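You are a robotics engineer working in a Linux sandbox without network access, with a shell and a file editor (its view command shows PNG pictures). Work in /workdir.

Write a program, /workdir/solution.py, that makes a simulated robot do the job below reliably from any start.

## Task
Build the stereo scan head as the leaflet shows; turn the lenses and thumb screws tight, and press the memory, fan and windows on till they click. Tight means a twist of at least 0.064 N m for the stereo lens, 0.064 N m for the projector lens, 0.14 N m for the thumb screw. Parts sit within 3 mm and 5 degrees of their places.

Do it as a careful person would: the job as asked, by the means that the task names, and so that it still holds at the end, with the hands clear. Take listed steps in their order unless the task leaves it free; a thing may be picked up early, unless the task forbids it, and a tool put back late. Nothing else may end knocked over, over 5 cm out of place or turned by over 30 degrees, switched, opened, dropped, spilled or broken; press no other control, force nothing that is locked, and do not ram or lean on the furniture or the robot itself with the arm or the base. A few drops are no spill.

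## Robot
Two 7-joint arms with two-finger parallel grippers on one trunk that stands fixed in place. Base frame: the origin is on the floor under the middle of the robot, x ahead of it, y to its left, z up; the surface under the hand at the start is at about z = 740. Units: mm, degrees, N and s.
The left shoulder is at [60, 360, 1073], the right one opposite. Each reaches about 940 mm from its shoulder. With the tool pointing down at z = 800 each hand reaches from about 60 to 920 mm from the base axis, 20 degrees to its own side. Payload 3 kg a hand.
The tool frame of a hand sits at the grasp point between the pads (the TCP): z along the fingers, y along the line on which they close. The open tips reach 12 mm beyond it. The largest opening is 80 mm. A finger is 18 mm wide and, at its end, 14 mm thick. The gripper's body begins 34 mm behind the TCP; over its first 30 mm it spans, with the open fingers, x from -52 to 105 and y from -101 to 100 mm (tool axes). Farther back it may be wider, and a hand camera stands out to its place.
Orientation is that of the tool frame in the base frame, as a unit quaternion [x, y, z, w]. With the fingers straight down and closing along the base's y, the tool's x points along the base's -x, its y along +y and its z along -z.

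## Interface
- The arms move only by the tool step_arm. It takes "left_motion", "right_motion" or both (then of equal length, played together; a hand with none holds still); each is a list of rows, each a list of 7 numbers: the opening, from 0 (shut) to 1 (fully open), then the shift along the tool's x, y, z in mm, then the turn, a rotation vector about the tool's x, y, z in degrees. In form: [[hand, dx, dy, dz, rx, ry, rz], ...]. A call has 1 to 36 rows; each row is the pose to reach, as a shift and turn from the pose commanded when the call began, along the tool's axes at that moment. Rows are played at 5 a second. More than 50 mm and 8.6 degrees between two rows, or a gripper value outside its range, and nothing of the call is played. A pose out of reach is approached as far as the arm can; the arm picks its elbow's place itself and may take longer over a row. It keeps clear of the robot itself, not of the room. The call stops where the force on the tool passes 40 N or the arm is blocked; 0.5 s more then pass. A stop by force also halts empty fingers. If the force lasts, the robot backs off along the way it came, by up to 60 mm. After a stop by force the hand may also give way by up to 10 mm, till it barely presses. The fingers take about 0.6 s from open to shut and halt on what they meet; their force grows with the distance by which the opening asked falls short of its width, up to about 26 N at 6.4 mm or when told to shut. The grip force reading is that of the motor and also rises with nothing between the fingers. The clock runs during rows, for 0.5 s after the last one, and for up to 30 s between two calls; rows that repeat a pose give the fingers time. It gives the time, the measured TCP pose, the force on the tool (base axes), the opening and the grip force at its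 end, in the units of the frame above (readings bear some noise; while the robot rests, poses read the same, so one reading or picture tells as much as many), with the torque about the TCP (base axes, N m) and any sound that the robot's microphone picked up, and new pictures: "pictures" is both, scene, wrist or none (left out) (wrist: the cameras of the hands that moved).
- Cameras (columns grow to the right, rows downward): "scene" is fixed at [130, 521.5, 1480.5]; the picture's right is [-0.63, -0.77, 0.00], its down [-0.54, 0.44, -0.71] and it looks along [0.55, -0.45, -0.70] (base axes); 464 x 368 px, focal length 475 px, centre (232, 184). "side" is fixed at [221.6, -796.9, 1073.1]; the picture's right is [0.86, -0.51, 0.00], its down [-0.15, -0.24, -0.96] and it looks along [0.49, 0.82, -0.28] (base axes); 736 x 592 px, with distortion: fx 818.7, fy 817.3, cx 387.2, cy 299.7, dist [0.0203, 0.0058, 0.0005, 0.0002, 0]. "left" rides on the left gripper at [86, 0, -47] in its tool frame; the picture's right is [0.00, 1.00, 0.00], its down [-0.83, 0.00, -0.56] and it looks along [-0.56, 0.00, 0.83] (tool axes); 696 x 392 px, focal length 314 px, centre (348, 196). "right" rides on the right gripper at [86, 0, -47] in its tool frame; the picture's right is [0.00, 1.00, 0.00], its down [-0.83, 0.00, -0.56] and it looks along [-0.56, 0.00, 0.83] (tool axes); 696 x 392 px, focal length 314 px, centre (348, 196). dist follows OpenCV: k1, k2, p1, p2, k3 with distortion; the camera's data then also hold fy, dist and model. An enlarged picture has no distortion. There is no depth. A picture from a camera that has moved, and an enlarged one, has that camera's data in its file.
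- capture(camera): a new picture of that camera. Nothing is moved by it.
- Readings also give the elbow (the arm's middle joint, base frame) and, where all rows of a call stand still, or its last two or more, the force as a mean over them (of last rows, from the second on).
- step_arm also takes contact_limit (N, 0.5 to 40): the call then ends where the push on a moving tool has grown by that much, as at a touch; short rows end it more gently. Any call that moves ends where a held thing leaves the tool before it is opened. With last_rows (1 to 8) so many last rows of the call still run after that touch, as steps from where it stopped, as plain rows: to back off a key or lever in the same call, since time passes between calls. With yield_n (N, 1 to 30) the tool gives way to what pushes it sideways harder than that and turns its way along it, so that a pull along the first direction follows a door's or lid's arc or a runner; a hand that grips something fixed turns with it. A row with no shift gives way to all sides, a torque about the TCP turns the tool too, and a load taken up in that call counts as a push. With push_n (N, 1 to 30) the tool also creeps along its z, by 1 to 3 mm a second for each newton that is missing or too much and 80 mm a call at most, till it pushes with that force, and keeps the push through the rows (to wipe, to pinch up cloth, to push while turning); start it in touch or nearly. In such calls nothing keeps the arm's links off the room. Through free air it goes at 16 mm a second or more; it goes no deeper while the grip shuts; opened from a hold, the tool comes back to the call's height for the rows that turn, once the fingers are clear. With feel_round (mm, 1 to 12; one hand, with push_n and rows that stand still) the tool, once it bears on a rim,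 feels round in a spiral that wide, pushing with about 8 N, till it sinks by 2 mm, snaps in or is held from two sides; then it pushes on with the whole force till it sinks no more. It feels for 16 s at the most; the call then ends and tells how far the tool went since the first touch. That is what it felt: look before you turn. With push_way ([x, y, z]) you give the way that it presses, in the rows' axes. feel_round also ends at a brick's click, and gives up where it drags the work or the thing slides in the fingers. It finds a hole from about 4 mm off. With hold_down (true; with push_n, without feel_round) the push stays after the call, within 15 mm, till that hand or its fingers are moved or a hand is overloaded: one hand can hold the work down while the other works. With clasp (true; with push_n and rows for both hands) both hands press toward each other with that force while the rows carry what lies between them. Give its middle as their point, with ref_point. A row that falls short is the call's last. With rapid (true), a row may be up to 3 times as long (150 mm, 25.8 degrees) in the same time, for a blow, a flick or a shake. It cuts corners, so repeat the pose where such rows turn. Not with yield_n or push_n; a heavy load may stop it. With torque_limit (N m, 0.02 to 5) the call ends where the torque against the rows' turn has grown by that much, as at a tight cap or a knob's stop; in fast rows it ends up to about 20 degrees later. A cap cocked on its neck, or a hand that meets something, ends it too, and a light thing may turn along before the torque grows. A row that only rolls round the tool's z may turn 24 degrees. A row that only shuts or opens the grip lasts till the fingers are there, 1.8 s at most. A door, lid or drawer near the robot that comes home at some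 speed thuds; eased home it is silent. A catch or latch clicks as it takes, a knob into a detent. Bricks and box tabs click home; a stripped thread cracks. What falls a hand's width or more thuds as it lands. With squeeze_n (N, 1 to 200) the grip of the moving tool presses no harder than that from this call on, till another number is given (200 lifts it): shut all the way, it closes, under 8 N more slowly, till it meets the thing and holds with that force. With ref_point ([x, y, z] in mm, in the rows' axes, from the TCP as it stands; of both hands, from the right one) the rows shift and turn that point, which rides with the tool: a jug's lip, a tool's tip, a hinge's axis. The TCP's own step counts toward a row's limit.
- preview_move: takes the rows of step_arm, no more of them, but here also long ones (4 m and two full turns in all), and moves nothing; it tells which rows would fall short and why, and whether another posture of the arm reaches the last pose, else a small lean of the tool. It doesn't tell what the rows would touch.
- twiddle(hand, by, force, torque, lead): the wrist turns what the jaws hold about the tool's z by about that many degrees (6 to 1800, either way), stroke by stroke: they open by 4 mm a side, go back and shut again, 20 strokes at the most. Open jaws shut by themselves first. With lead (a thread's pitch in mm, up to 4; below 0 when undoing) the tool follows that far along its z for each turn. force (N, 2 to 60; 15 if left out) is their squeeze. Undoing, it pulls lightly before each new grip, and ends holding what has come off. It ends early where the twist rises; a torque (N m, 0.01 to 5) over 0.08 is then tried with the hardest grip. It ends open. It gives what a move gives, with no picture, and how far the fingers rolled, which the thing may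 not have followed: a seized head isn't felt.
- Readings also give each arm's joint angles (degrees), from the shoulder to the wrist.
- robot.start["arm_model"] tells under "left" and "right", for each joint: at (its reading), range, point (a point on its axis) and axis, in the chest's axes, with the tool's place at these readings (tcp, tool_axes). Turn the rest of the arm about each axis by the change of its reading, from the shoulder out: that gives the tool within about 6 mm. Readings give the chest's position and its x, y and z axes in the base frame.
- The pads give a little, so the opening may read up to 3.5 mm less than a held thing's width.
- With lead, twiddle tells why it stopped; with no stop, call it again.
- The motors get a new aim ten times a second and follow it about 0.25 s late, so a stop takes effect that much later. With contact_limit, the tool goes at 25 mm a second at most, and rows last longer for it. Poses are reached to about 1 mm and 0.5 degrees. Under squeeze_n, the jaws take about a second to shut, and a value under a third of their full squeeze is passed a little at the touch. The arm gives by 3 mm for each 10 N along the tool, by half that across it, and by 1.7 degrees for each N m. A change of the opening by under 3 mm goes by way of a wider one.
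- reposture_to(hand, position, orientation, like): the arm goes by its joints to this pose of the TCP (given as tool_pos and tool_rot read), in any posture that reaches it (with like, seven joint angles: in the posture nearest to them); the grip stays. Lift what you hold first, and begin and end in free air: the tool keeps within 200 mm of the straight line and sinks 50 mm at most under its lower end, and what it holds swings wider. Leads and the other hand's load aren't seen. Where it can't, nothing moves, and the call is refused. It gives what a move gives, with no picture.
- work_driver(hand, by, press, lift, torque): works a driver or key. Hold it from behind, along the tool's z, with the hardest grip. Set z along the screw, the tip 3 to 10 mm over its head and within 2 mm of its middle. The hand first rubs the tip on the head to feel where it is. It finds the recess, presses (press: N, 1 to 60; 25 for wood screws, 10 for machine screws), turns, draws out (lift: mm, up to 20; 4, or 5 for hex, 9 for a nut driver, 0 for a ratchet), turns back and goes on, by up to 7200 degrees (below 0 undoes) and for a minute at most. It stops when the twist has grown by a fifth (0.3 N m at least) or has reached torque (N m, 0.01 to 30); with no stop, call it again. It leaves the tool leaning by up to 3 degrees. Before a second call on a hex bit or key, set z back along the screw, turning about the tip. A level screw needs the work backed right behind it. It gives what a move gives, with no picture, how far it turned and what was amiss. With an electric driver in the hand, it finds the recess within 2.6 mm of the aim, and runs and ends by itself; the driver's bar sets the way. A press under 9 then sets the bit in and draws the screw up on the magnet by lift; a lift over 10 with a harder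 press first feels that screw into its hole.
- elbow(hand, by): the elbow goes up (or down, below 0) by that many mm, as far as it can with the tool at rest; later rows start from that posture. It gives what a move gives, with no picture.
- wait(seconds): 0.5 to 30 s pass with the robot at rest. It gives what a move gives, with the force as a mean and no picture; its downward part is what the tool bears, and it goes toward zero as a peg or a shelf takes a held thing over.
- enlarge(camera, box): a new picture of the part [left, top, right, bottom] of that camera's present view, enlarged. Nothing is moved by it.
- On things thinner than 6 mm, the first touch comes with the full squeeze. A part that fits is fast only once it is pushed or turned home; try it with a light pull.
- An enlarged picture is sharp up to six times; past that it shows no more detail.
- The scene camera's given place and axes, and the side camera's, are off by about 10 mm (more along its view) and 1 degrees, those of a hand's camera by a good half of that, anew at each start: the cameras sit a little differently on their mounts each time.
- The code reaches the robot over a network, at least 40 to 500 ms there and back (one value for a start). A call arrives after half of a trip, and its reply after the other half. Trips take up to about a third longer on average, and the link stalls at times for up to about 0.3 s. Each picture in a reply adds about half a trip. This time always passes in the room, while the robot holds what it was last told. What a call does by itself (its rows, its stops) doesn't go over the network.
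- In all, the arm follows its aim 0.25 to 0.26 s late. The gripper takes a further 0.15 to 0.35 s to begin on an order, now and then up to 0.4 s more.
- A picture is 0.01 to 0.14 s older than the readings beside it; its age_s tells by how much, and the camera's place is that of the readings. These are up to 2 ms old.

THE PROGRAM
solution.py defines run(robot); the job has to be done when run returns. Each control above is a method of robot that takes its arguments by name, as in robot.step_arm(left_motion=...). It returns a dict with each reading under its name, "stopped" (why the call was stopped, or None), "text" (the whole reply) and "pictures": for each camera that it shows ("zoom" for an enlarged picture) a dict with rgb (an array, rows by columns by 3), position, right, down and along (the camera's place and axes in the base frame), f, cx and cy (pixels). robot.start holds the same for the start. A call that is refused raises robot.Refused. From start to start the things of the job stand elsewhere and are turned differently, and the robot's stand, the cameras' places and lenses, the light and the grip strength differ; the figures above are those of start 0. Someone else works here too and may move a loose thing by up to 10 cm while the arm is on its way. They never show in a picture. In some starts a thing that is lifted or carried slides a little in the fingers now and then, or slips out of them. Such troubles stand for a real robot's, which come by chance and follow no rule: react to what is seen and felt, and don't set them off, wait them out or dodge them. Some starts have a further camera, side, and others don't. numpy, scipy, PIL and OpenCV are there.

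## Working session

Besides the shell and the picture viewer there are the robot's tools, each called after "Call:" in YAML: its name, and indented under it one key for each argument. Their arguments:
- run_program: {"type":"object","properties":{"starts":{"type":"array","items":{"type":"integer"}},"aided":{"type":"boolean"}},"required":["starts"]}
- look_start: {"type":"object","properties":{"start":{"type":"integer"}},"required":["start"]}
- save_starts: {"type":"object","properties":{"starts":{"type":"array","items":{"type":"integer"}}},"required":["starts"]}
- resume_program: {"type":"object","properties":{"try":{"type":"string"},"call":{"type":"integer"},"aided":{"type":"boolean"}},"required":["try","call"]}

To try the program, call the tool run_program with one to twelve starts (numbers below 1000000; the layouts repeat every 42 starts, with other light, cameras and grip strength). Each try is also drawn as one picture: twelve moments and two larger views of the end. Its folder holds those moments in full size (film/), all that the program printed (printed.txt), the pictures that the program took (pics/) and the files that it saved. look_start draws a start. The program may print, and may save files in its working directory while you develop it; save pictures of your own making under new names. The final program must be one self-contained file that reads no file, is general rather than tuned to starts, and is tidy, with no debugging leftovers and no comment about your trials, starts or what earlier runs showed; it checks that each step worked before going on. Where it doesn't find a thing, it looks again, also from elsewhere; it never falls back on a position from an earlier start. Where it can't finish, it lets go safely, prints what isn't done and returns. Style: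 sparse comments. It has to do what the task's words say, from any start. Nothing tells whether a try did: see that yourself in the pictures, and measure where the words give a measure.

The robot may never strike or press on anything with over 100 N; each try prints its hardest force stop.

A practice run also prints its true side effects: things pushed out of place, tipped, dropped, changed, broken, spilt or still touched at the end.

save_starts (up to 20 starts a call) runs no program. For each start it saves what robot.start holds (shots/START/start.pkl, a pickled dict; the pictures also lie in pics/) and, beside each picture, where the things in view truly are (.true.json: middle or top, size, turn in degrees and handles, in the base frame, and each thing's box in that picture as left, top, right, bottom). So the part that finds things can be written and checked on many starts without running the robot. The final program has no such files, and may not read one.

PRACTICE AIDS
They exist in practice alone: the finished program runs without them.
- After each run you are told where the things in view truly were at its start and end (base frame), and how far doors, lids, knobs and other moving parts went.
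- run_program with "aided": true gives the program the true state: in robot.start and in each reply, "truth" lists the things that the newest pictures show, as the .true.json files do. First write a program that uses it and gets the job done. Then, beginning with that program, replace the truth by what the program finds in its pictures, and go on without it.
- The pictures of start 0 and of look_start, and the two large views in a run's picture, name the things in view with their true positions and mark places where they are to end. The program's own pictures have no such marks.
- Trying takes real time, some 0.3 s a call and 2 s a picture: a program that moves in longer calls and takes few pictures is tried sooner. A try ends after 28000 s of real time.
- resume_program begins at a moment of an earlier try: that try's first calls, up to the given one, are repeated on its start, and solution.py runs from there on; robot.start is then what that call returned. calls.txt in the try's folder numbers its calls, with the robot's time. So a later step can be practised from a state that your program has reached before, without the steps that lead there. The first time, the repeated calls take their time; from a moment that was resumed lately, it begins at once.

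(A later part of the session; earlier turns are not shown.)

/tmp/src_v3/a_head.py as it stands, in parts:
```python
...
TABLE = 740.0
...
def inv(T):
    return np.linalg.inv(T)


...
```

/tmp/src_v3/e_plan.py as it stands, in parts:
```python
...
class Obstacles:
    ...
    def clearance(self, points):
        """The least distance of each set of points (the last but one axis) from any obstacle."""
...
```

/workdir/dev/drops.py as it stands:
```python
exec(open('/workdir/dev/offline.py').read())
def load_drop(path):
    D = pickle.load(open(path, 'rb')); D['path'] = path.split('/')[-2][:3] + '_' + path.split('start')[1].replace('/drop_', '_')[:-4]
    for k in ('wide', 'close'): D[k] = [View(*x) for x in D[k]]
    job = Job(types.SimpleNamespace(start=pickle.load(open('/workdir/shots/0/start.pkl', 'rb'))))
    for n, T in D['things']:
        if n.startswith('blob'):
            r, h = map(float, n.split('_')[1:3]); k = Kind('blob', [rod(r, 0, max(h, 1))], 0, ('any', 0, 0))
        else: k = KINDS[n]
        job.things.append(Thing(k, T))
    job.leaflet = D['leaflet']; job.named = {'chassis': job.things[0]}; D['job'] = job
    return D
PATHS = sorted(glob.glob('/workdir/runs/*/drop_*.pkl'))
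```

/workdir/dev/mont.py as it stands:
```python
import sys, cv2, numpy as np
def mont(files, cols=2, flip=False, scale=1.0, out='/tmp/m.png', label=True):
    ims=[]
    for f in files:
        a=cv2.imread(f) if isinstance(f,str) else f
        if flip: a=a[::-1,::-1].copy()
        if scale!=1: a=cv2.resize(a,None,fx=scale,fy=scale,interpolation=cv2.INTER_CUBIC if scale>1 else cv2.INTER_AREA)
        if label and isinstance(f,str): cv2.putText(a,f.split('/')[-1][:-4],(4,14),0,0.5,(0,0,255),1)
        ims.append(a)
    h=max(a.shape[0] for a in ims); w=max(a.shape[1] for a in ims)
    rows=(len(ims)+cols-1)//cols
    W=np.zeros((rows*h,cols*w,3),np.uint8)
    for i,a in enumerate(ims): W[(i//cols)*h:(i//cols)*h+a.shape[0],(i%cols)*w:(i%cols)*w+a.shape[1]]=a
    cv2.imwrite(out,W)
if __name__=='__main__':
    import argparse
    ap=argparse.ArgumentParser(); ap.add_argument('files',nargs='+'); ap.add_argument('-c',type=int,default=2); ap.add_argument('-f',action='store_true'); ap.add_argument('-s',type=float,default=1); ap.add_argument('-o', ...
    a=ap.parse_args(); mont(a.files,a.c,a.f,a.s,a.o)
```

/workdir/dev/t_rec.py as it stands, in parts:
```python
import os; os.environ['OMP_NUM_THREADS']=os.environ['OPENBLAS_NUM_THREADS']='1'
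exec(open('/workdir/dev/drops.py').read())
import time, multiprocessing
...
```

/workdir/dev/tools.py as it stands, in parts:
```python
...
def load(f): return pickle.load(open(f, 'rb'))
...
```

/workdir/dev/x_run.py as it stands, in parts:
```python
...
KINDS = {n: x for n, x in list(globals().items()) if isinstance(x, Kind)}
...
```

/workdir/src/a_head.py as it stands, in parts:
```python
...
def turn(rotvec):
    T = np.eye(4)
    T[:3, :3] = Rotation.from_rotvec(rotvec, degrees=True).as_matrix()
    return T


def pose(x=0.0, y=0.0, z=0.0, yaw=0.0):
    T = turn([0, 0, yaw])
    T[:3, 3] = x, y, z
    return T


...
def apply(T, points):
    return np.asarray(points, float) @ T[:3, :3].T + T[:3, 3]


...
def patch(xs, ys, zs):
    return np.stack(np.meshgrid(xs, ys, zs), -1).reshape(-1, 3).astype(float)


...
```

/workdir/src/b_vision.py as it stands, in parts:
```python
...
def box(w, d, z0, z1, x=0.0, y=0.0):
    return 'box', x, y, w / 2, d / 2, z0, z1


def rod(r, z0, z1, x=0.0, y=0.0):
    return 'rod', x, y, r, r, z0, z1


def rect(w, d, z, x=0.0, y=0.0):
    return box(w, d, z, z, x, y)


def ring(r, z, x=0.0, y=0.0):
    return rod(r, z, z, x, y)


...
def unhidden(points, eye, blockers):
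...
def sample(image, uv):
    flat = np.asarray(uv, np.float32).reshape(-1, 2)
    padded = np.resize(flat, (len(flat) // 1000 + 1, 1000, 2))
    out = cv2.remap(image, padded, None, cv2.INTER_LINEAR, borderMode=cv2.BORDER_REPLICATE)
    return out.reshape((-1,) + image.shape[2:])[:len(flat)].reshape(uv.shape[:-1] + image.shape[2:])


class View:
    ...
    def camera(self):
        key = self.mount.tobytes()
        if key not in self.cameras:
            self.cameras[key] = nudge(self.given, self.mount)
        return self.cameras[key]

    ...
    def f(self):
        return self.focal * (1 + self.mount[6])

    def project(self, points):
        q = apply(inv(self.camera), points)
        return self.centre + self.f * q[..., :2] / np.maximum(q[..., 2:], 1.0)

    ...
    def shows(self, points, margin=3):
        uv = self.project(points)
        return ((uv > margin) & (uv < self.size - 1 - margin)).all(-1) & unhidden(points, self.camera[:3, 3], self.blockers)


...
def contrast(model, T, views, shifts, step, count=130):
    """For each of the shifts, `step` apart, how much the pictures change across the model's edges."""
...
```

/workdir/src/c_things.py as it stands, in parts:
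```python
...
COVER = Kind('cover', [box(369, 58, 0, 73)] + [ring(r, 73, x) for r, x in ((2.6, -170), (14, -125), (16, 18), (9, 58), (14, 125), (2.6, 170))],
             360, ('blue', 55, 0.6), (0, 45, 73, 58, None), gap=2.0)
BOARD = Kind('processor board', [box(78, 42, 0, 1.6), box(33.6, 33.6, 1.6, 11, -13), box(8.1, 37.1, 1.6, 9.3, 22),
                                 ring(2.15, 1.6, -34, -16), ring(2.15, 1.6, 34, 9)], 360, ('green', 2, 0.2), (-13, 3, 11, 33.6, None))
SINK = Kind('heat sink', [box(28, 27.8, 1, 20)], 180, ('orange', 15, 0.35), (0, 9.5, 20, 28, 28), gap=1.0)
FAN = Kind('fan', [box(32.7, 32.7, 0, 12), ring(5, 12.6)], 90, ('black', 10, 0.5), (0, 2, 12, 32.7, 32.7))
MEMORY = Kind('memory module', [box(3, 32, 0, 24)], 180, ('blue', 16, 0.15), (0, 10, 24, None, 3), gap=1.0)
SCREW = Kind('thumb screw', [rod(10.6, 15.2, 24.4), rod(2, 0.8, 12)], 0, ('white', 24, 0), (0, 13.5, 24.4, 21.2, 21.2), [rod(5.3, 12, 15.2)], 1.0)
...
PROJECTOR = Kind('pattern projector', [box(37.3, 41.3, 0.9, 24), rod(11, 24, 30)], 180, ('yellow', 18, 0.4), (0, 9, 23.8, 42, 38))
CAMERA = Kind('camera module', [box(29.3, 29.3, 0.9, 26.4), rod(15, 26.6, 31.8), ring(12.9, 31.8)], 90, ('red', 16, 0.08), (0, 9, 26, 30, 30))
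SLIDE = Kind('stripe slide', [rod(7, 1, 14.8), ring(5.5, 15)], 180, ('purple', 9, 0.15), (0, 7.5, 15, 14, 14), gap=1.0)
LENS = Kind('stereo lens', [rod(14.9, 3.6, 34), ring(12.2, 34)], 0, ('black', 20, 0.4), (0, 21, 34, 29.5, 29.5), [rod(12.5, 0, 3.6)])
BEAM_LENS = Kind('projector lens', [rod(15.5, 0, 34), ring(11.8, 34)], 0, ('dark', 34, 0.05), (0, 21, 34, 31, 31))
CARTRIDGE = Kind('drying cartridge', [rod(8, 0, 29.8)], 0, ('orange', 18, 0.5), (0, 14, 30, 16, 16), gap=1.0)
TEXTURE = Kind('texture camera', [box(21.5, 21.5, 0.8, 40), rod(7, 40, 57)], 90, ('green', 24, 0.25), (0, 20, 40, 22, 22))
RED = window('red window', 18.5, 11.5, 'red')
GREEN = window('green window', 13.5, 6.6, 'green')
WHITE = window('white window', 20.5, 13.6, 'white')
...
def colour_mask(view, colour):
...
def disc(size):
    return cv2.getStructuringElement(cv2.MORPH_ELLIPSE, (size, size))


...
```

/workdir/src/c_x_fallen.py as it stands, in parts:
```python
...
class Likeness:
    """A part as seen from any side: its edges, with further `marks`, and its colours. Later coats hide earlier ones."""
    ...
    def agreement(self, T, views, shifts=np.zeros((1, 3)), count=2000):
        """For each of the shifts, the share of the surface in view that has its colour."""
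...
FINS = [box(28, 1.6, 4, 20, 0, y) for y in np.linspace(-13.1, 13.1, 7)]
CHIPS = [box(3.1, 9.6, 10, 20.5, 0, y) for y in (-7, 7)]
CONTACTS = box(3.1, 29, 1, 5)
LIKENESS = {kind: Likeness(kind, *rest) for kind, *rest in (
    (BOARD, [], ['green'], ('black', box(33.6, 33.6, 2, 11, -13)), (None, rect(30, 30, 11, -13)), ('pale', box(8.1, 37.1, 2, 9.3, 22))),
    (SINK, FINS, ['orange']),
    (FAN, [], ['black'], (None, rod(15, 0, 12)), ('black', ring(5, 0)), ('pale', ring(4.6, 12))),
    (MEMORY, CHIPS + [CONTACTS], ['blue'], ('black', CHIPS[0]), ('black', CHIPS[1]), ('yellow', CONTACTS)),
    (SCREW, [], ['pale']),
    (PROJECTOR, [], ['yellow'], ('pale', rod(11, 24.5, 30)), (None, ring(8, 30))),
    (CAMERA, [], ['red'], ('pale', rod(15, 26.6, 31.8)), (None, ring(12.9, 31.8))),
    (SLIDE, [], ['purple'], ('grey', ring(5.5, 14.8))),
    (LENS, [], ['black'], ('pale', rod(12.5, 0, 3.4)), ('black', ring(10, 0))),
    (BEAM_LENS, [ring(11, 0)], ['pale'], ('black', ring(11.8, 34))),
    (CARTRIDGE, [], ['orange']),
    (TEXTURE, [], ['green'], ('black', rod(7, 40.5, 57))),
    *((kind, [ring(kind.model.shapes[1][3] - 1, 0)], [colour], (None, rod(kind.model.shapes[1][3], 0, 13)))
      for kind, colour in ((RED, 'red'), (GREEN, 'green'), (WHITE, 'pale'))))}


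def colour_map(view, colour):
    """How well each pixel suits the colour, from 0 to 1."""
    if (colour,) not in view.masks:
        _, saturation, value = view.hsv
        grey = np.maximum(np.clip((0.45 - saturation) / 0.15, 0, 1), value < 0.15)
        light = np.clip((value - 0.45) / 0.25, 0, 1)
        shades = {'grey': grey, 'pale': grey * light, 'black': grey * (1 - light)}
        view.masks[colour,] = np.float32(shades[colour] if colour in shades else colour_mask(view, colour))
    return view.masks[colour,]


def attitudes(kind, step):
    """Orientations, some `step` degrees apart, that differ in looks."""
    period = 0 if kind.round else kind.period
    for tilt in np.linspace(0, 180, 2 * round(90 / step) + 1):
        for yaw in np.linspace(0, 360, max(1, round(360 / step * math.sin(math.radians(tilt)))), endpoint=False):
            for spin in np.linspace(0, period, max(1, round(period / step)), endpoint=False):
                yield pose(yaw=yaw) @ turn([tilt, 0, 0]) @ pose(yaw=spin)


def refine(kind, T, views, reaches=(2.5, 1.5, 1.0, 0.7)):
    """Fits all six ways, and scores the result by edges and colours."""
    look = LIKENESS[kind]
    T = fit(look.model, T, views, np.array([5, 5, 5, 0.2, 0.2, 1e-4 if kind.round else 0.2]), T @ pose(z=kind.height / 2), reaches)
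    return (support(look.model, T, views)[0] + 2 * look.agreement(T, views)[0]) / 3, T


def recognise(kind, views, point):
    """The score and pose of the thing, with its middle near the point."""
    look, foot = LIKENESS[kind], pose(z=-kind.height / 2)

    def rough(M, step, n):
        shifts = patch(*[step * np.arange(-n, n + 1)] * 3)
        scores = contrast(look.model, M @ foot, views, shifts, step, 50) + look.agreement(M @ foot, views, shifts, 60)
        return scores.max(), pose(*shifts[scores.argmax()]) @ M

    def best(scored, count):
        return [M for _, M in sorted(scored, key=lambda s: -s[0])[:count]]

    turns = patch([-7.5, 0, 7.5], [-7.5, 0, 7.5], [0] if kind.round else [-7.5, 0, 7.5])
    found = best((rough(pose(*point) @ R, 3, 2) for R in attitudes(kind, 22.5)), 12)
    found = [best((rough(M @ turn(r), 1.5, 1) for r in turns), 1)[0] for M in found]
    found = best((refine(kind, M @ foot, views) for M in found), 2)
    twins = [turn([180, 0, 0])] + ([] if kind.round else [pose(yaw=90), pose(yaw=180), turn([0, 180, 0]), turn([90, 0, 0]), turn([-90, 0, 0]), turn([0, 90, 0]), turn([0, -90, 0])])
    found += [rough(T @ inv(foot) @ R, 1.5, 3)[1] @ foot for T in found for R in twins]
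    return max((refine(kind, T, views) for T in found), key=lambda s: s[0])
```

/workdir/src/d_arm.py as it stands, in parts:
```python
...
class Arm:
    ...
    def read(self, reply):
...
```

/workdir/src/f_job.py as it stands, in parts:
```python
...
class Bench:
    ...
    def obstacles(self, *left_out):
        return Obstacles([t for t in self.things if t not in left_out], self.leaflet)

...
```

```bash
cd /workdir; tail -n +33 /tmp/bash_jobs.1000/e294909d376e/stdout; cat /tmp/bash_jobs.1000/e294909d376e/stderr; python3 dev/mont.py /tmp/rec/027_{14_09,16_08,17_05,11_12,16_10,12_15,14_00,11_13,14_14,16_06}.png -c 2 -s 0.9
```

```text
ok  MEMORY     027_10_07 score 0.81 (0.79 0.83) tilt 92/90 err 0.4 47s
ok  MEMORY     027_11_12 score 0.87 (0.78 0.91) tilt 90/90 err 0.3 63s
ok  MEMORY     027_12_00 score 0.84 (0.79 0.86) tilt 90/90 err 1.1 66s
ok  MEMORY     027_16_10 score 0.82 (0.77 0.84) tilt 89/90 err 0.7 55s
ok  MEMORY     027_17_02 score 0.82 (0.74 0.86) tilt 89/90 err 0.4 57s
ok  PROJECTOR  027_10_08 score 0.86 (0.79 0.90) tilt 1/0 err 0.6 51s
ok  PROJECTOR  027_11_05 score 0.89 (0.79 0.95) tilt 1/0 err 0.6 59s
ok  PROJECTOR  027_13_07 score 0.84 (0.75 0.89) tilt 19/20 err 0.5 50s
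ok  PROJECTOR  027_15_02 score 0.91 (0.84 0.95) tilt 0/0 err 0.6 32s
ok  PROJECTOR  027_16_04 score 0.84 (0.72 0.89) tilt 90/90 err 0.4 59s
ok  PROJECTOR  027_17_08 score 0.91 (0.86 0.93) tilt 161/161 err 0.9 49s
BAD SCREW      027_10_00 score 0.75 (0.36 0.94) tilt 142/90 err 11.1 10s
BAD SCREW      027_11_01 score 0.73 (0.34 0.92) tilt 44/61 err 6.5 10s
ok  SCREW      027_13_06 score 0.83 (0.61 0.94) tilt 61/61 err 0.8 8s
ok  SCREW      027_14_14 score 0.80 (0.65 0.87) tilt 179/180 err 0.5 10s
ok  SCREW      027_16_06 score 0.85 (0.64 0.96) tilt 175/180 err 0.6 11s
BAD SINK       027_10_02 score 0.63 (0.59 0.65) tilt 36/0 err 2.3 89s
BAD SINK       027_11_13 score 0.65 (0.48 0.74) tilt 102/87 err 1.7 77s
ok  SINK       027_12_15 score 0.90 (0.72 0.99) tilt 90/90 err 1.0 73s
BAD SINK       027_13_14 score 0.51 (0.44 0.55) tilt 50/0 err 5.8 69s
BAD SINK       027_14_00 score 0.89 (0.75 0.95) tilt 175/0 err 0.8 85s
ok  SLIDE      027_10_13 score 0.87 (0.78 0.92) tilt 94/90 err 0.1 10s
ok  SLIDE      027_11_03 score 0.90 (0.88 0.90) tilt 0/0 err 0.7 8s
ok  SLIDE      027_12_12 score 0.90 (0.82 0.94) tilt 179/180 err 1.3 10s
ok  SLIDE      027_13_15 score 0.90 (0.79 0.96) tilt 90/90 err 0.3 6s
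ok  SLIDE      027_14_04 score 0.90 (0.83 0.93) tilt 91/90 err 0.8 8s
ok  SLIDE      027_16_13 score 0.89 (0.89 0.88) tilt 0/0 err 1.0 9s
ok  SLIDE      027_17_13 score 0.82 (0.78 0.83) tilt 92/90 err 0.8 7s
ok  TEXTURE    027_10_12 score 0.91 (0.81 0.95) tilt 91/90 err 0.6 17s
ok  TEXTURE    027_12_10 score 0.92 (0.80 0.98) tilt 90/90 err 0.4 32s
ok  TEXTURE    027_13_03 score 0.93 (0.81 0.98) tilt 90/90 err 0.6 27s
ok  TEXTURE    027_14_02 score 0.92 (0.79 0.99) tilt 91/90 err 1.0 32s
ok  TEXTURE    027_15_06 score 0.93 (0.85 0.97) tilt 90/90 err 0.5 29s
ok  TEXTURE    027_16_02 score 0.87 (0.80 0.90) tilt 1/0 err 1.1 34s
ok  TEXTURE    027_17_12 score 0.93 (0.84 0.98) tilt 90/90 err 0.2 24s

real	19m58.651s
user	39m8.267s
sys	0m2.151s
```

View /tmp/m.png

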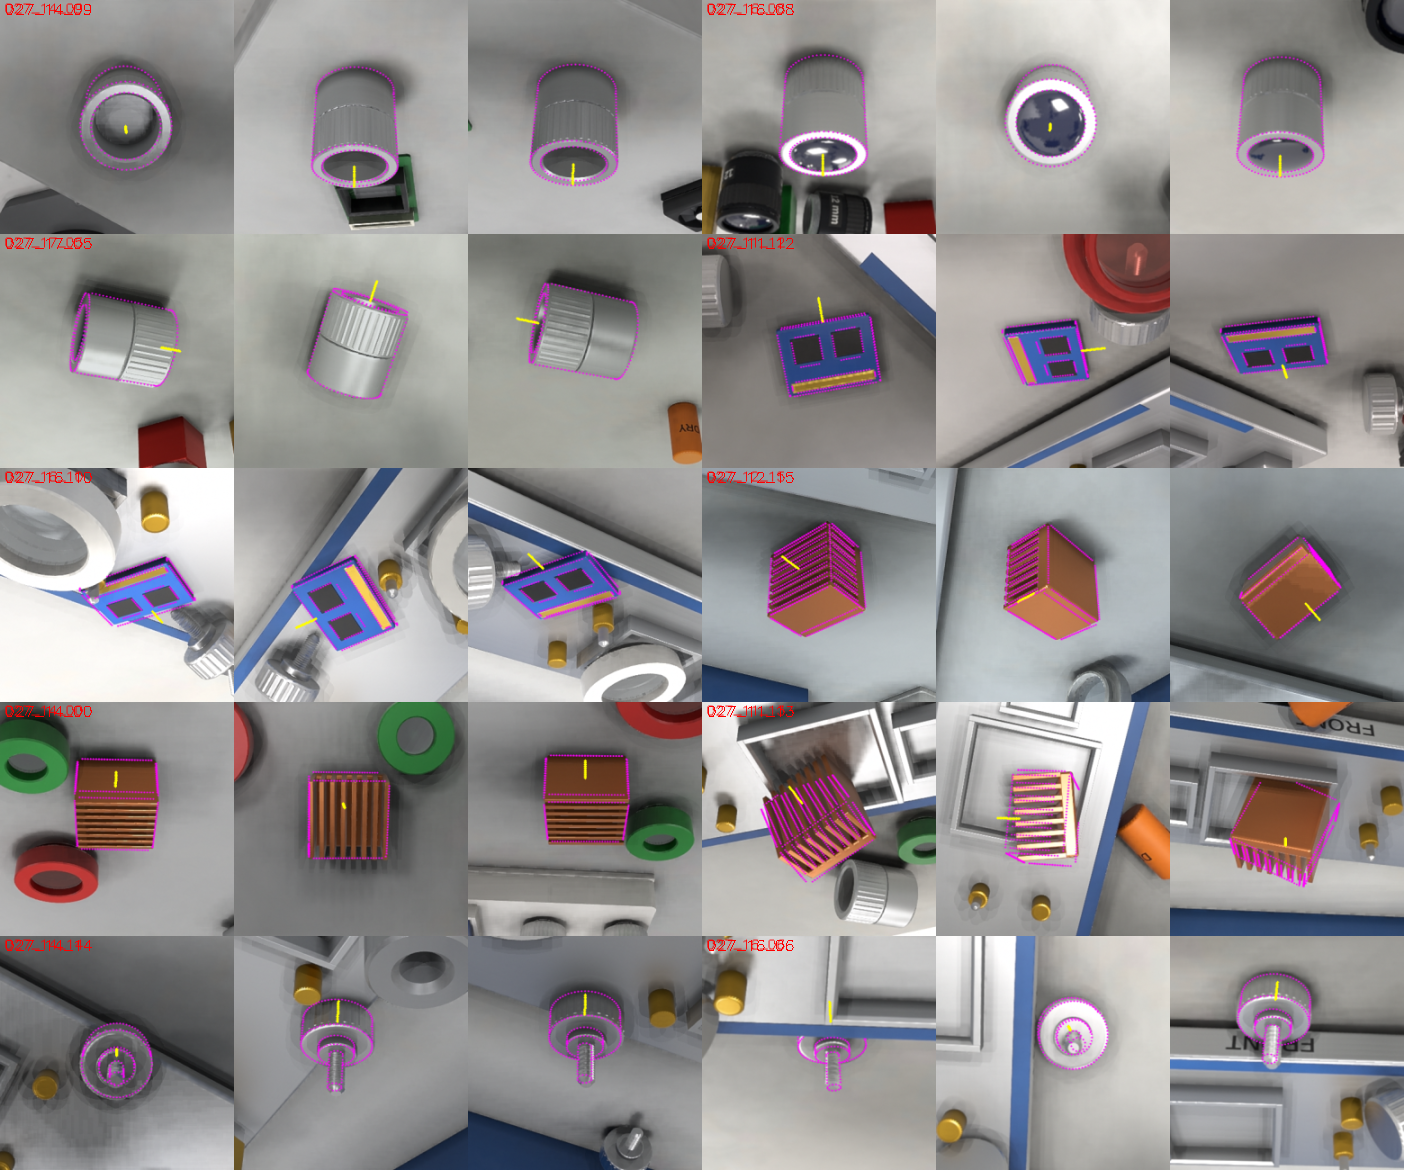

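```bash
cd /workdir; python3 - <<'E'
p='src/c_x_fallen.py'; s=open(p).read()
a=s.index('FINS ='); b=s.index('def attitudes(')
s=s[:a]+'''CHIPS = [box(3.1, 9.6, 10, 20.5, 0, y) for y in (-7, 7)]
CONTACTS = box(3.1, 29, 1, 5)
LIKENESS = {kind: Likeness(kind, *rest) for kind, *rest in (
    (BOARD, [], ['green'], ('grey', box(33.6, 33.6, 2, 11, -13)), (None, rect(30, 30, 11, -13)), ('grey', box(8.1, 37.1, 2, 9.3, 22))),
    (SINK, [], ['orange smooth'], ('ribbed', box(28, 27, 5, 20))),
    (FAN, [], ['black'], (None, rod(15, 0, 12)), ('black', ring(5, 0)), ('pale', ring(4.6, 12))),
    (MEMORY, CHIPS + [CONTACTS], ['blue'], ('black', CHIPS[0]), ('black', CHIPS[1]), ('yellow', CONTACTS)),
    (SCREW, [], ['grey'], ('ribbed', rod(10.6, 15.5, 24)), ('ribbed', rod(2, 0, 12))),
    (PROJECTOR, [], ['yellow'], ('grey', rod(11, 24.5, 30)), (None, ring(8, 30))),
    (CAMERA, [], ['red'], ('grey', rod(15, 26.6, 31.8)), (None, ring(12.9, 31.8))),
    (SLIDE, [], ['purple'], ('grey', ring(5.5, 14.8))),
    (LENS, [], ['black'], ('pale', rod(12.5, 0, 3.4)), ('black', ring(10, 0))),
    (BEAM_LENS, [ring(11, 0), ring(15.5, 16.8)], ['grey'], ('ribbed', rod(15.5, 0.5, 16.8)), ('grey smooth', rod(15.5, 17, 33.5))),
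    (CARTRIDGE, [], ['orange']),
    (TEXTURE, [], ['green'], ('black', rod(7, 40.5, 57))),
    *((kind, [ring(kind.model.shapes[1][3] - 1, 0)], [colour], (None, rod(kind.model.shapes[1][3], 0, 13)))
      for kind, colour in ((RED, 'red'), (GREEN, 'green'), (WHITE, 'grey'))))}


def steepness(view, blur=0.0):
    tone = cv2.GaussianBlur(view.tone, (0, 0), blur) if blur else view.tone
    return np.sqrt(sum(np.square(d).sum(-1) for d in np.gradient(tone, axis=(0, 1))))


def colour_map(view, words):
    """How well each pixel suits the colour and finish, from 0 to 1."""
    if (words,) not in view.masks:
        _, saturation, value = view.hsv
        grey = np.maximum(np.clip((0.45 - saturation) / 0.15, 0, 1), value < 0.15)
        light = np.clip((value - 0.45) / 0.25, 0, 1)
        steep = cv2.GaussianBlur(steepness(view, 0.6), (0, 0), 3)
        ribbed = steep ** 2 / (steep ** 2 + 9 * np.percentile(steep, 30) ** 2)
        maps = {'grey': grey, 'pale': grey * light, 'black': grey * (1 - light), 'ribbed': ribbed, 'smooth': 1 - ribbed}
        view.masks[words,] = np.float32(np.mean([maps[w] if w in maps else colour_mask(view, w) for w in words.split()], axis=0))
    return view.masks[words,]


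def shadow(view, things, grow):
    """The pixels that the things cover."""
    mask = np.zeros(view.size[::-1], np.uint8)
    for thing in things:
        for s in thing.kind.solids:
            kind, x, y, a, b, z0, z1 = s
            rim = np.array([(math.cos(t), math.sin(t)) for t in np.arange(12) * math.pi / 6] if kind == 'rod' else [(1, 1), (1, -1), (-1, 1), (-1, -1)])
            points = apply(thing.T, [(*p, z) for p in rim * [a + grow, b + grow] + [x, y] for z in (z0, z1 + grow)])
            if (apply(inv(view.camera), points)[:, 2] > 10).all():
                cv2.fillConvexPoly(mask, cv2.convexHull(np.round(view.project(points)).astype(np.int32)), 1)
    return mask


def strangeness(kind, view, things):
    """How much each pixel looks like the thing and not like those that are known."""
    colour = LIKENESS[kind].colours[0].split()[0]
    if kind is MEMORY:
        off_blue = 1 - shadow(view, [t for t in things if t.kind is COVER], 2)
        return np.maximum(colour_map(view, 'blue') * off_blue, 3 * colour_map(view, 'yellow')) * (1 - 0.8 * shadow(view, [t for t in things if t.kind is not COVER], 0))
    if colour != 'grey':
        alike = [t for t in things if t.kind in LIKENESS and ALIKE.get(colour, {colour}) & {c.split()[0] for c in LIKENESS[t.kind].colours}]
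        return colour_map(view, colour) * (1 - shadow(view, alike, 2))
    steep = steepness(view)
    edges = cv2.morphologyEx(np.uint8(steep > 3 + 3 * np.median(steep)), cv2.MORPH_CLOSE, disc(9)) * colour_map(view, 'grey')
    known = shadow(view, things, 2)
    blue = shadow(view, [t for t in things if t.kind is COVER], -2) > shadow(view, [t for t in things if t.kind is not COVER and t.T[2, 3] > TABLE + 60], 2)
    return np.where(blue, colour_map(view, 'pale'), edges * (1 - 0.6 * known))


ALIKE = {'black': {'black', 'grey'}, 'red': {'red', 'orange'}, 'orange': {'red', 'orange', 'yellow'}, 'yellow': {'orange', 'yellow'}}


def places(kind, views, things, obstacles, near, radius, step):
    """Scores and points, the best first, at which several views show something like the thing."""
    axis = np.arange(-radius, radius + 1, step)
    size = np.sort(np.ptp(kind.skin, axis=0)) / 2
    points = patch(near[0] + axis, near[1] + axis, TABLE + np.arange(2, 110, step))
    points = points[(points[:, 0] > 455) & (np.abs(points[:, 2] - near[2]) <= radius)]
    room = obstacles.clearance(points[:, None])
    points = points[(room > size[0] - step) & (room < size[2] + step)]
    total, count = np.zeros(len(points)), np.zeros(len(points))
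    for v in views:
        scale = v.f / np.linalg.norm(v.camera[:3, 3] - near)
        blurred = cv2.GaussianBlur(np.float32(strangeness(kind, v, things)), (0, 0), 0.5 * size[1] * scale)
        seen = v.shows(points)
        total, count = total + seen * np.sqrt(np.minimum(sample(blurred, v.project(points)), 1)), count + seen
    scores, found = (total / (count + 0.5)) ** 2, []
    while len(found) < 4 and scores.max(initial=0) > 0.08:
        found.append((scores.max(), points[scores.argmax()]))
        scores[np.linalg.norm(points - found[-1][1], axis=1) < 2 * size[2] + 8] = 0
    return found


'''+s[b:]
a=s.index('def recognise(')
s=s[:a]+'''def recognise(kind, views, point):
    """The score and pose of the thing, with its middle near the point."""
    look, foot = LIKENESS[kind], pose(z=-kind.height / 2)
    ball = point + patch(*[np.linspace(-1, 1, 7) * (kind.radius + 5)] * 2, np.linspace(-0.5, 1, 5) * kind.radius)
    views = [copy.copy(v) for v in views]
    for v in views:
        v.blockers = [(T, [s]) for T, solids in v.blockers for s in solids if unhidden(ball[ball[:, 2] > point[2] - 6], v.camera[:3, 3], [(T, [s])]).mean() < 0.97]

    def rough(M, step, n, edges=True):
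        shifts = patch(*[step * np.arange(-n, n + 1)] * 3)
        scores = look.agreement(M @ foot, views, shifts, 60) + (contrast(look.model, M @ foot, views, shifts, step, 50) if edges else 0)
        return scores.max(), pose(*shifts[scores.argmax()]) @ M

    def best(scored, count):
        return [M for _, M in sorted(scored, key=lambda s: -s[0])[:count]]

    found = [pose(*point) @ R for R in attitudes(kind, 22.5)]
    if not kind.round:
        found = best((rough(M, 4, 1, False) for M in found), 200)
    found = best((rough(M, 3, 2) for M in found), 10)
    turns = patch([-7.5, 0, 7.5], [-7.5, 0, 7.5], [0] if kind.round else [-7.5, 0, 7.5])
    found = [best((rough(M @ turn(r), 1.5, 1) for r in turns), 1)[0] for M in found]
    found = best((refine(kind, M @ foot, views) for M in found), 2)
    twins = [turn([180, 0, 0])] if kind.round else [turn(r) @ pose(yaw=yaw) for yaw in range(0, kind.period, 90) for r in
                                                    ([0, 0, 0], [180, 0, 0], [90, 0, 0], [-90, 0, 0], [0, 90, 0], [0, -90, 0])]
    found += [M @ foot for M in best((rough(T @ inv(foot) @ R, 1.5, 3) for T in found for R in twins), 6)]
    return max((refine(kind, T, views) for T in found), key=lambda s: s[0])
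'''
open(p,'w').write(s)
E
cat > dev/t_places.py <<'E'
import os; os.environ['OMP_NUM_THREADS']=os.environ['OPENBLAS_NUM_THREADS']='1'
exec(open('/workdir/dev/drops.py').read())
import time, multiprocessing
cv2.setNumThreads(1)
def one(p):
    D = load_drop(p); kind = KINDS[D['kind']]; t = D['truth']; job = D['job']
    t0 = time.time()
    found = places(kind, D['wide'], job.things, job.obstacles(), np.r_[D['last'][:2], TABLE + 15], 240, 6)
    s = '%-10s %s %.0fs ' % (D['kind'], D['path'], time.time() - t0)
    if t:
        d = [np.linalg.norm(q - t['centre']) for _, q in found]
        s += 'rank %s seen %d ' % (np.argmin(d) if d and min(d) < 20 else '-', sum(v.shows(np.array([t['centre']]))[0] for v in D['wide'])) + ' '.join('%.2f(%.0f)' % (f[0], x) for f, x in zip(found, d))
        if D['close']:
            fine = places(kind, D['close'], job.things, job.obstacles(), np.array(t['centre']) + [5, -5, 3], 20, 2)
            s += ' | fine ' + ' '.join('%.2f(%.1f)' % (f[0], np.linalg.norm(f[1] - t['centre'])) for f in fine)
    else: s += ' '.join('%.2f%s' % (f[0], f[1].astype(int)) for f in found)
    ims = []
    for v in D['wide']:
        a = v.rgb.astype(np.uint8)[:, :, ::-1].copy()
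        for i, (_, q) in enumerate(found): cv2.putText(a, str(i), tuple(int(x) for x in v.project(q)), 0, 0.8, (255, 0, 255), 2)
        ims.append(np.vstack([a, np.repeat(np.uint8(np.clip(strangeness(kind, v, job.things), 0, 1) * 255)[..., None], 3, 2)]))
    if ims: cv2.imwrite('/tmp/rec/w%s.png' % D['path'], np.hstack(ims))
    return s
todo = []
for p in PATHS:
    D = pickle.load(open(p, 'rb'))
    if (len(sys.argv) < 2 or D['kind'] in sys.argv[1:]) and not (D['truth'] and D['truth']['centre'][2] < 700): todo.append((D['kind'], p))
with multiprocessing.Pool(2) as pool:
    for r in pool.imap(one, [p for _, p in sorted(todo)]): print(r, flush=True)
E
time python3 dev/t_places.py; time python3 dev/t_rec.py SINK SCREW BEAM_LENS
```

```text
BEAM_LENS  027_11_07 1s rank 0 seen 3 0.51(4) 0.40(244) 0.39(218) 0.35(234) | fine 0.37(8.8)
BEAM_LENS  027_14_09 1s rank 1 seen 3 0.60(68) 0.47(5) 0.44(110) 0.36(284) | fine 0.23(10.3)
BEAM_LENS  027_16_08 1s rank 0 seen 3 0.42(4) 0.34(216) 0.34(218) 0.34(182) | fine 0.20(3.3)
BEAM_LENS  027_17_05 1s rank 0 seen 3 0.66(9) 0.51(311) 0.46(199) 0.45(264) | fine 0.55(8.8)
BOARD      027_10_09 1s rank - seen 3 0.30(64) | fine 0.16(15.2)
BOARD      027_11_08 2s rank - seen 3 0.14(31) 0.09(234) 0.09(145) | fine 0.20(26.6)
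BOARD      027_12_06 2s rank - seen 2 0.21(58) 0.14(34) | fine 0.65(6.2)
BOARD      027_13_13 2s rank - seen 3 0.41(35) 0.11(269) 0.10(55) | fine 0.51(25.3)
BOARD      027_15_05 2s rank - seen 3  | fine 0.12(19.3)
BOARD      027_16_12 2s rank 1 seen 3 0.32(239) 0.12(17) | fine 0.09(30.2)
BOARD      027_17_11 2s rank - seen 3 0.31(88) 0.12(30) | fine 0.11(15.9)
CAMERA     027_11_11 1s rank 0 seen 3 0.69(4) 0.46(112) 0.14(108) 0.10(37) | fine 0.69(4.2)
CAMERA     027_12_08 1s rank 0 seen 3 0.64(8) | fine 0.60(8.7)
CAMERA     027_15_00 1s rank 0 seen 3 0.72(7) | fine 0.70(1.4)
CAMERA     027_16_01 1s rank 0 seen 3 0.31(16) 0.11(25) | fine 0.28(6.2)
CAMERA     027_17_03 1s rank 0 seen 1 0.50(17) 0.27(26) | fine 0.54(9.1) 0.09(32.7)
CARTRIDGE  027_10_11 1s rank 0 seen 3 0.66(5) 0.41(319) 0.40(290) 0.19(264) | fine 0.71(3.3)
CARTRIDGE  027_11_10 1s rank 0 seen 3 0.70(2) 0.08(72) | fine 0.71(1.4)
CARTRIDGE  027_12_05 1s rank 0 seen 3 0.49(8) | fine 0.66(9.1)
CARTRIDGE  027_13_04 1s rank 0 seen 3 0.65(6) | fine 0.68(5.5)
CARTRIDGE  027_14_08 1s rank 0 seen 3 0.68(4) | fine 0.70(2.4)
CARTRIDGE  027_15_01 1s rank 0 seen 3 0.68(2) 0.09(181) | fine 0.70(4.2)
CARTRIDGE  027_16_00 1s rank 0 seen 3 0.63(10) | fine 0.70(5.8)
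CARTRIDGE  027_17_09 1s rank 0 seen 3 0.69(7) | fine 0.70(3.2)
FAN        027_11_00 1s rank 0 seen 3 0.62(3) 0.25(45) 0.21(91) 0.19(245) | fine 0.68(1.4)
FAN        027_14_12 1s rank 0 seen 3 0.66(5) 0.40(113) 0.39(44) 0.30(80) | fine 0.68(1.4)
FAN        027_16_15 1s rank 0 seen 3 0.58(7) 0.45(175) 0.44(228) 0.34(247) | fine 0.59(3.2)
GREEN      027_10_06 1s 0.42[604 144 742] 0.11[616 168 766]
GREEN      027_11_02 1s 0.43[603 -41 748]
GREEN      027_13_05 1s 0.43[765 316 748]
GREEN      027_14_07 1s 0.45[658  52 754] 0.23[580 118 748] 0.14[ 538 -163  778] 0.14[ 538 -127  790]
GREEN      027_17_10 1s 0.37[728 302 748]
LENS       027_11_04 1s rank 0 seen 3 0.51(10) 0.34(51) 0.30(143) 0.22(139) | fine 0.58(9.1)
LENS       027_14_11 1s rank 0 seen 3 0.64(7) 0.63(135) 0.50(103) 0.50(51) | fine 0.66(5.2)
LENS       027_15_03 1s rank 0 seen 3 0.53(6) 0.46(141) 0.20(189) 0.19(229) | fine 0.58(4.4)
LENS       027_16_07 1s rank 1 seen 2 0.62(182) 0.59(14) 0.41(40) 0.38(43) | fine 0.67(1.7)
LENS       027_17_00 1s rank 1 seen 3 0.61(144) 0.58(4) 0.49(159) 0.43(39) | fine 0.56(4.4)
MEMORY     027_10_07 1s rank 0 seen 2 0.38(2) 0.32(428) 0.29(397) 0.25(466) | fine 0.67(7.1)
MEMORY     027_11_12 1s rank 0 seen 3 0.38(3) 0.09(124) | fine 0.66(5.8)
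MEMORY     027_12_00 1s rank 0 seen 3 0.54(5) 0.15(288) 0.15(323) 0.10(200) | fine 0.69(7.1)
MEMORY     027_16_10 1s rank 0 seen 3 0.10(8) | fine 0.14(11.7)
MEMORY     027_17_02 1s rank 1 seen 3 0.35(249) 0.32(4) 0.26(278) 0.19(197) | fine 0.63(7.1)
PROJECTOR  027_10_08 1s rank 0 seen 3 0.57(7) 0.08(114) | fine 0.56(7.1)
PROJECTOR  027_11_05 1s rank 0 seen 3 0.54(12) 0.17(38) 0.10(58) 0.09(320) | fine 0.57(3.3)
PROJECTOR  027_13_07 1s rank 0 seen 3 0.58(11) 0.24(40) | fine 0.54(16.1)
PROJECTOR  027_14_03 1s 0.60[713 -16 772]
PROJECTOR  027_15_02 1s rank 1 seen 1 0.38(44) 0.33(13) 0.31(113) 0.13(50) | fine 0.55(3.3)
PROJECTOR  027_16_04 1s rank 0 seen 3 0.56(15) 0.26(55) 0.10(105) 0.08(63) | fine 0.56(7.7)
PROJECTOR  027_17_08 1s rank 0 seen 3 0.71(2) 0.11(53) 0.08(116) 0.08(178) | fine 0.69(4.2)
RED        027_11_06 1s 0.46[726 220 754]
RED        027_13_00 1s 0.47[706  57 760] 0.09[706  15 742]
RED        027_14_10 1s 0.39[605 111 754]
RED        027_17_04 1s 0.37[591 327 748]
SCREW      027_10_00 1s rank 0 seen 3 0.69(7) 0.62(254) 0.56(183) 0.55(229) | fine 0.46(1.7) 0.09(32.3)
SCREW      027_10_01 1s 0.67[555  17 748] 0.42[ 669 -156  838] 0.39[471 251 748] 0.39[525 203 772]
SCREW      027_11_01 1s rank 0 seen 3 0.70(6) 0.45(71) 0.41(195) 0.35(53) | fine 0.47(5.1) 0.08(35.6)
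SCREW      027_11_14 1s 0.67[837 234 748] 0.61[627 342 748] 0.52[681 216 748] 0.49[603 366 748]
SCREW      027_12_13 1s 0.62[785  59 748] 0.52[ 695 -210  772] 0.50[869 -18 826] 0.44[851 119 826]
SCREW      027_13_06 1s rank 0 seen 3 0.52(8) 0.46(183) 0.39(183) 0.33(217) | fine 0.30(6.2)
SCREW      027_13_12 1s 0.53[641 277 748] 0.45[791 163 748] 0.42[839 223 754] 0.39[479 235 748]
SCREW      027_14_01 1s 0.68[818 130 748] 0.60[608 130 748] 0.57[956 226 796] 0.55[584 160 748]
SCREW      027_14_14 1s rank 3 seen 3 0.64(182) 0.55(105) 0.54(199) 0.46(7) | fine 0.26(1.7) 0.09(33.7)
SCREW      027_16_03 1s 0.53[ 853 -136  826] 0.41[ 799 -202  826] 0.40[811   7 778] 0.39[ 817 -130  826]
SCREW      027_16_06 1s rank 0 seen 3 0.56(9) 0.42(245) 0.42(293) 0.42(169) | fine 0.29(1.7) 0.14(32.7)
SINK       027_10_02 1s rank 0 seen 1 0.43(9) 0.09(35) | fine 0.32(7.9) 0.08(30.4)
SINK       027_11_13 1s rank 0 seen 3 0.65(4) 0.38(67) 0.17(39) 0.10(34) | fine 0.44(1.4)
SINK       027_12_15 1s rank 0 seen 2 0.55(3) 0.25(420) 0.21(39) 0.16(36) | fine 0.68(1.4)
SINK       027_13_14 1s rank 0 seen 3 0.32(7) | fine 0.32(6.5)
SINK       027_14_00 1s rank 0 seen 3 0.68(5) 0.08(42) | fine 0.68(1.4)
SLIDE      027_10_13 1s rank 0 seen 3 0.66(3) | fine 0.66(1.7)
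SLIDE      027_11_03 1s rank 0 seen 2 0.40(4) | fine 0.48(3.7)
SLIDE      027_12_12 1s rank 0 seen 3 0.63(3) | fine 0.66(5.2)
SLIDE      027_13_15 0s rank 0 seen 3 0.66(3) 0.10(23) | fine 0.68(1.7)
SLIDE      027_14_04 1s rank 0 seen 3 0.47(7) 0.11(21) | fine 0.65(1.7)
SLIDE      027_16_13 1s rank 0 seen 3 0.42(6) | fine 0.43(2.4) 0.14(31.8)
SLIDE      027_17_13 1s rank 0 seen 3 0.57(4) | fine 0.62(1.7)
TEXTURE    027_10_12 1s rank 0 seen 3 0.60(9) 0.13(73) 0.10(60) | fine 0.71(11.8)
TEXTURE    027_12_10 1s rank 0 seen 3 0.72(8) 0.08(71) | fine 0.72(10.3)
TEXTURE    027_13_03 1s rank 0 seen 2 0.69(15) 0.08(72) | fine 0.70(9.1)
TEXTURE    027_14_02 1s rank 0 seen 3 0.71(11) | fine 0.72(9.1)
TEXTURE    027_15_06 1s rank 0 seen 3 0.71(4) 0.20(319) 0.08(66) | fine 0.71(5.9)
TEXTURE    027_16_02 1s rank 0 seen 3 0.63(14) | fine 0.58(10.9)
TEXTURE    027_17_12 1s rank 0 seen 3 0.72(8) 0.08(78) 0.08(76) | fine 0.72(9.5)
WHITE      027_10_10 2s 0.55[982  35 844] 0.48[976  89 844] 0.42[748  47 760] 0.41[562  23 748]
WHITE      027_11_09 1s 0.52[623 357 742] 0.39[479 309 766] 0.32[587 279 748] 0.31[659 243 748]
WHITE      027_12_09 1s 0.35[875 128 838] 0.31[623 140 826] 0.30[485 284 766] 0.28[635 176 754]
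WHITE      027_13_08 1s 0.39[644 274 742] 0.31[842  94 838] 0.31[470 226 748] 0.31[470 340 766]
WHITE      027_14_13 2s 0.49[573 152 742] 0.43[903  92 838] 0.32[825 128 742] 0.30[903  32 838]
WHITE      027_16_09 2s 0.39[899 135 838] 0.35[857 189 814] 0.33[845  69 838] 0.30[887  39 838]
WHITE      027_17_06 2s 0.48[984  33 844] 0.48[786  93 742] 0.43[ 984 -128  844] 0.36[984 147 838]
ok  BEAM_LENS  027_11_07 score 0.79 (0.71 0.82) tilt 90/90 err 0.9 5s
ok  BEAM_LENS  027_14_09 score 0.77 (0.66 0.83) tilt 179/180 err 0.6 5s
ok  BEAM_LENS  027_16_08 score 0.79 (0.66 0.85) tilt 0/0 err 0.4 5s
BAD BEAM_LENS  027_17_05 score 0.69 (0.30 0.89) tilt 166/90 err 13.5 5s
ok  SCREW      027_10_00 score 0.78 (0.46 0.95) tilt 90/90 err 2.9 6s
BAD SCREW      027_11_01 score 0.76 (0.39 0.95) tilt 168/61 err 6.8 6s
ok  SCREW      027_13_06 score 0.83 (0.61 0.94) tilt 62/61 err 0.8 5s
BAD SCREW      027_14_14 score 0.78 (0.50 0.93) tilt 170/180 err 3.4 6s
ok  SCREW      027_16_06 score 0.86 (0.67 0.95) tilt 177/180 err 0.2 5s
ok  SINK       027_10_02 score 0.83 (0.78 0.86) tilt 0/0 err 0.5 14s
ok  SINK       027_11_13 score 0.81 (0.79 0.84) tilt 86/87 err 0.8 11s
ok  SINK       027_12_15 score 0.82 (0.77 0.85) tilt 90/90 err 0.9 12s
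ok  SINK       027_13_14 score 0.70 (0.58 0.77) tilt 0/0 err 0.4 11s
ok  SINK       027_14_00 score 0.88 (0.81 0.92) tilt 1/0 err 0.5 11s
real	1m10.655s
user	2m9.095s
sys	0m6.449s

real	0m59.455s
user	1m43.905s
sys	0m2.186s
```

```bash
cd /workdir; python3 dev/mont.py /tmp/rec/w027_{12_09,16_09,15_05}.png -c 1 -s 0.62
```

```text
(no output)
```

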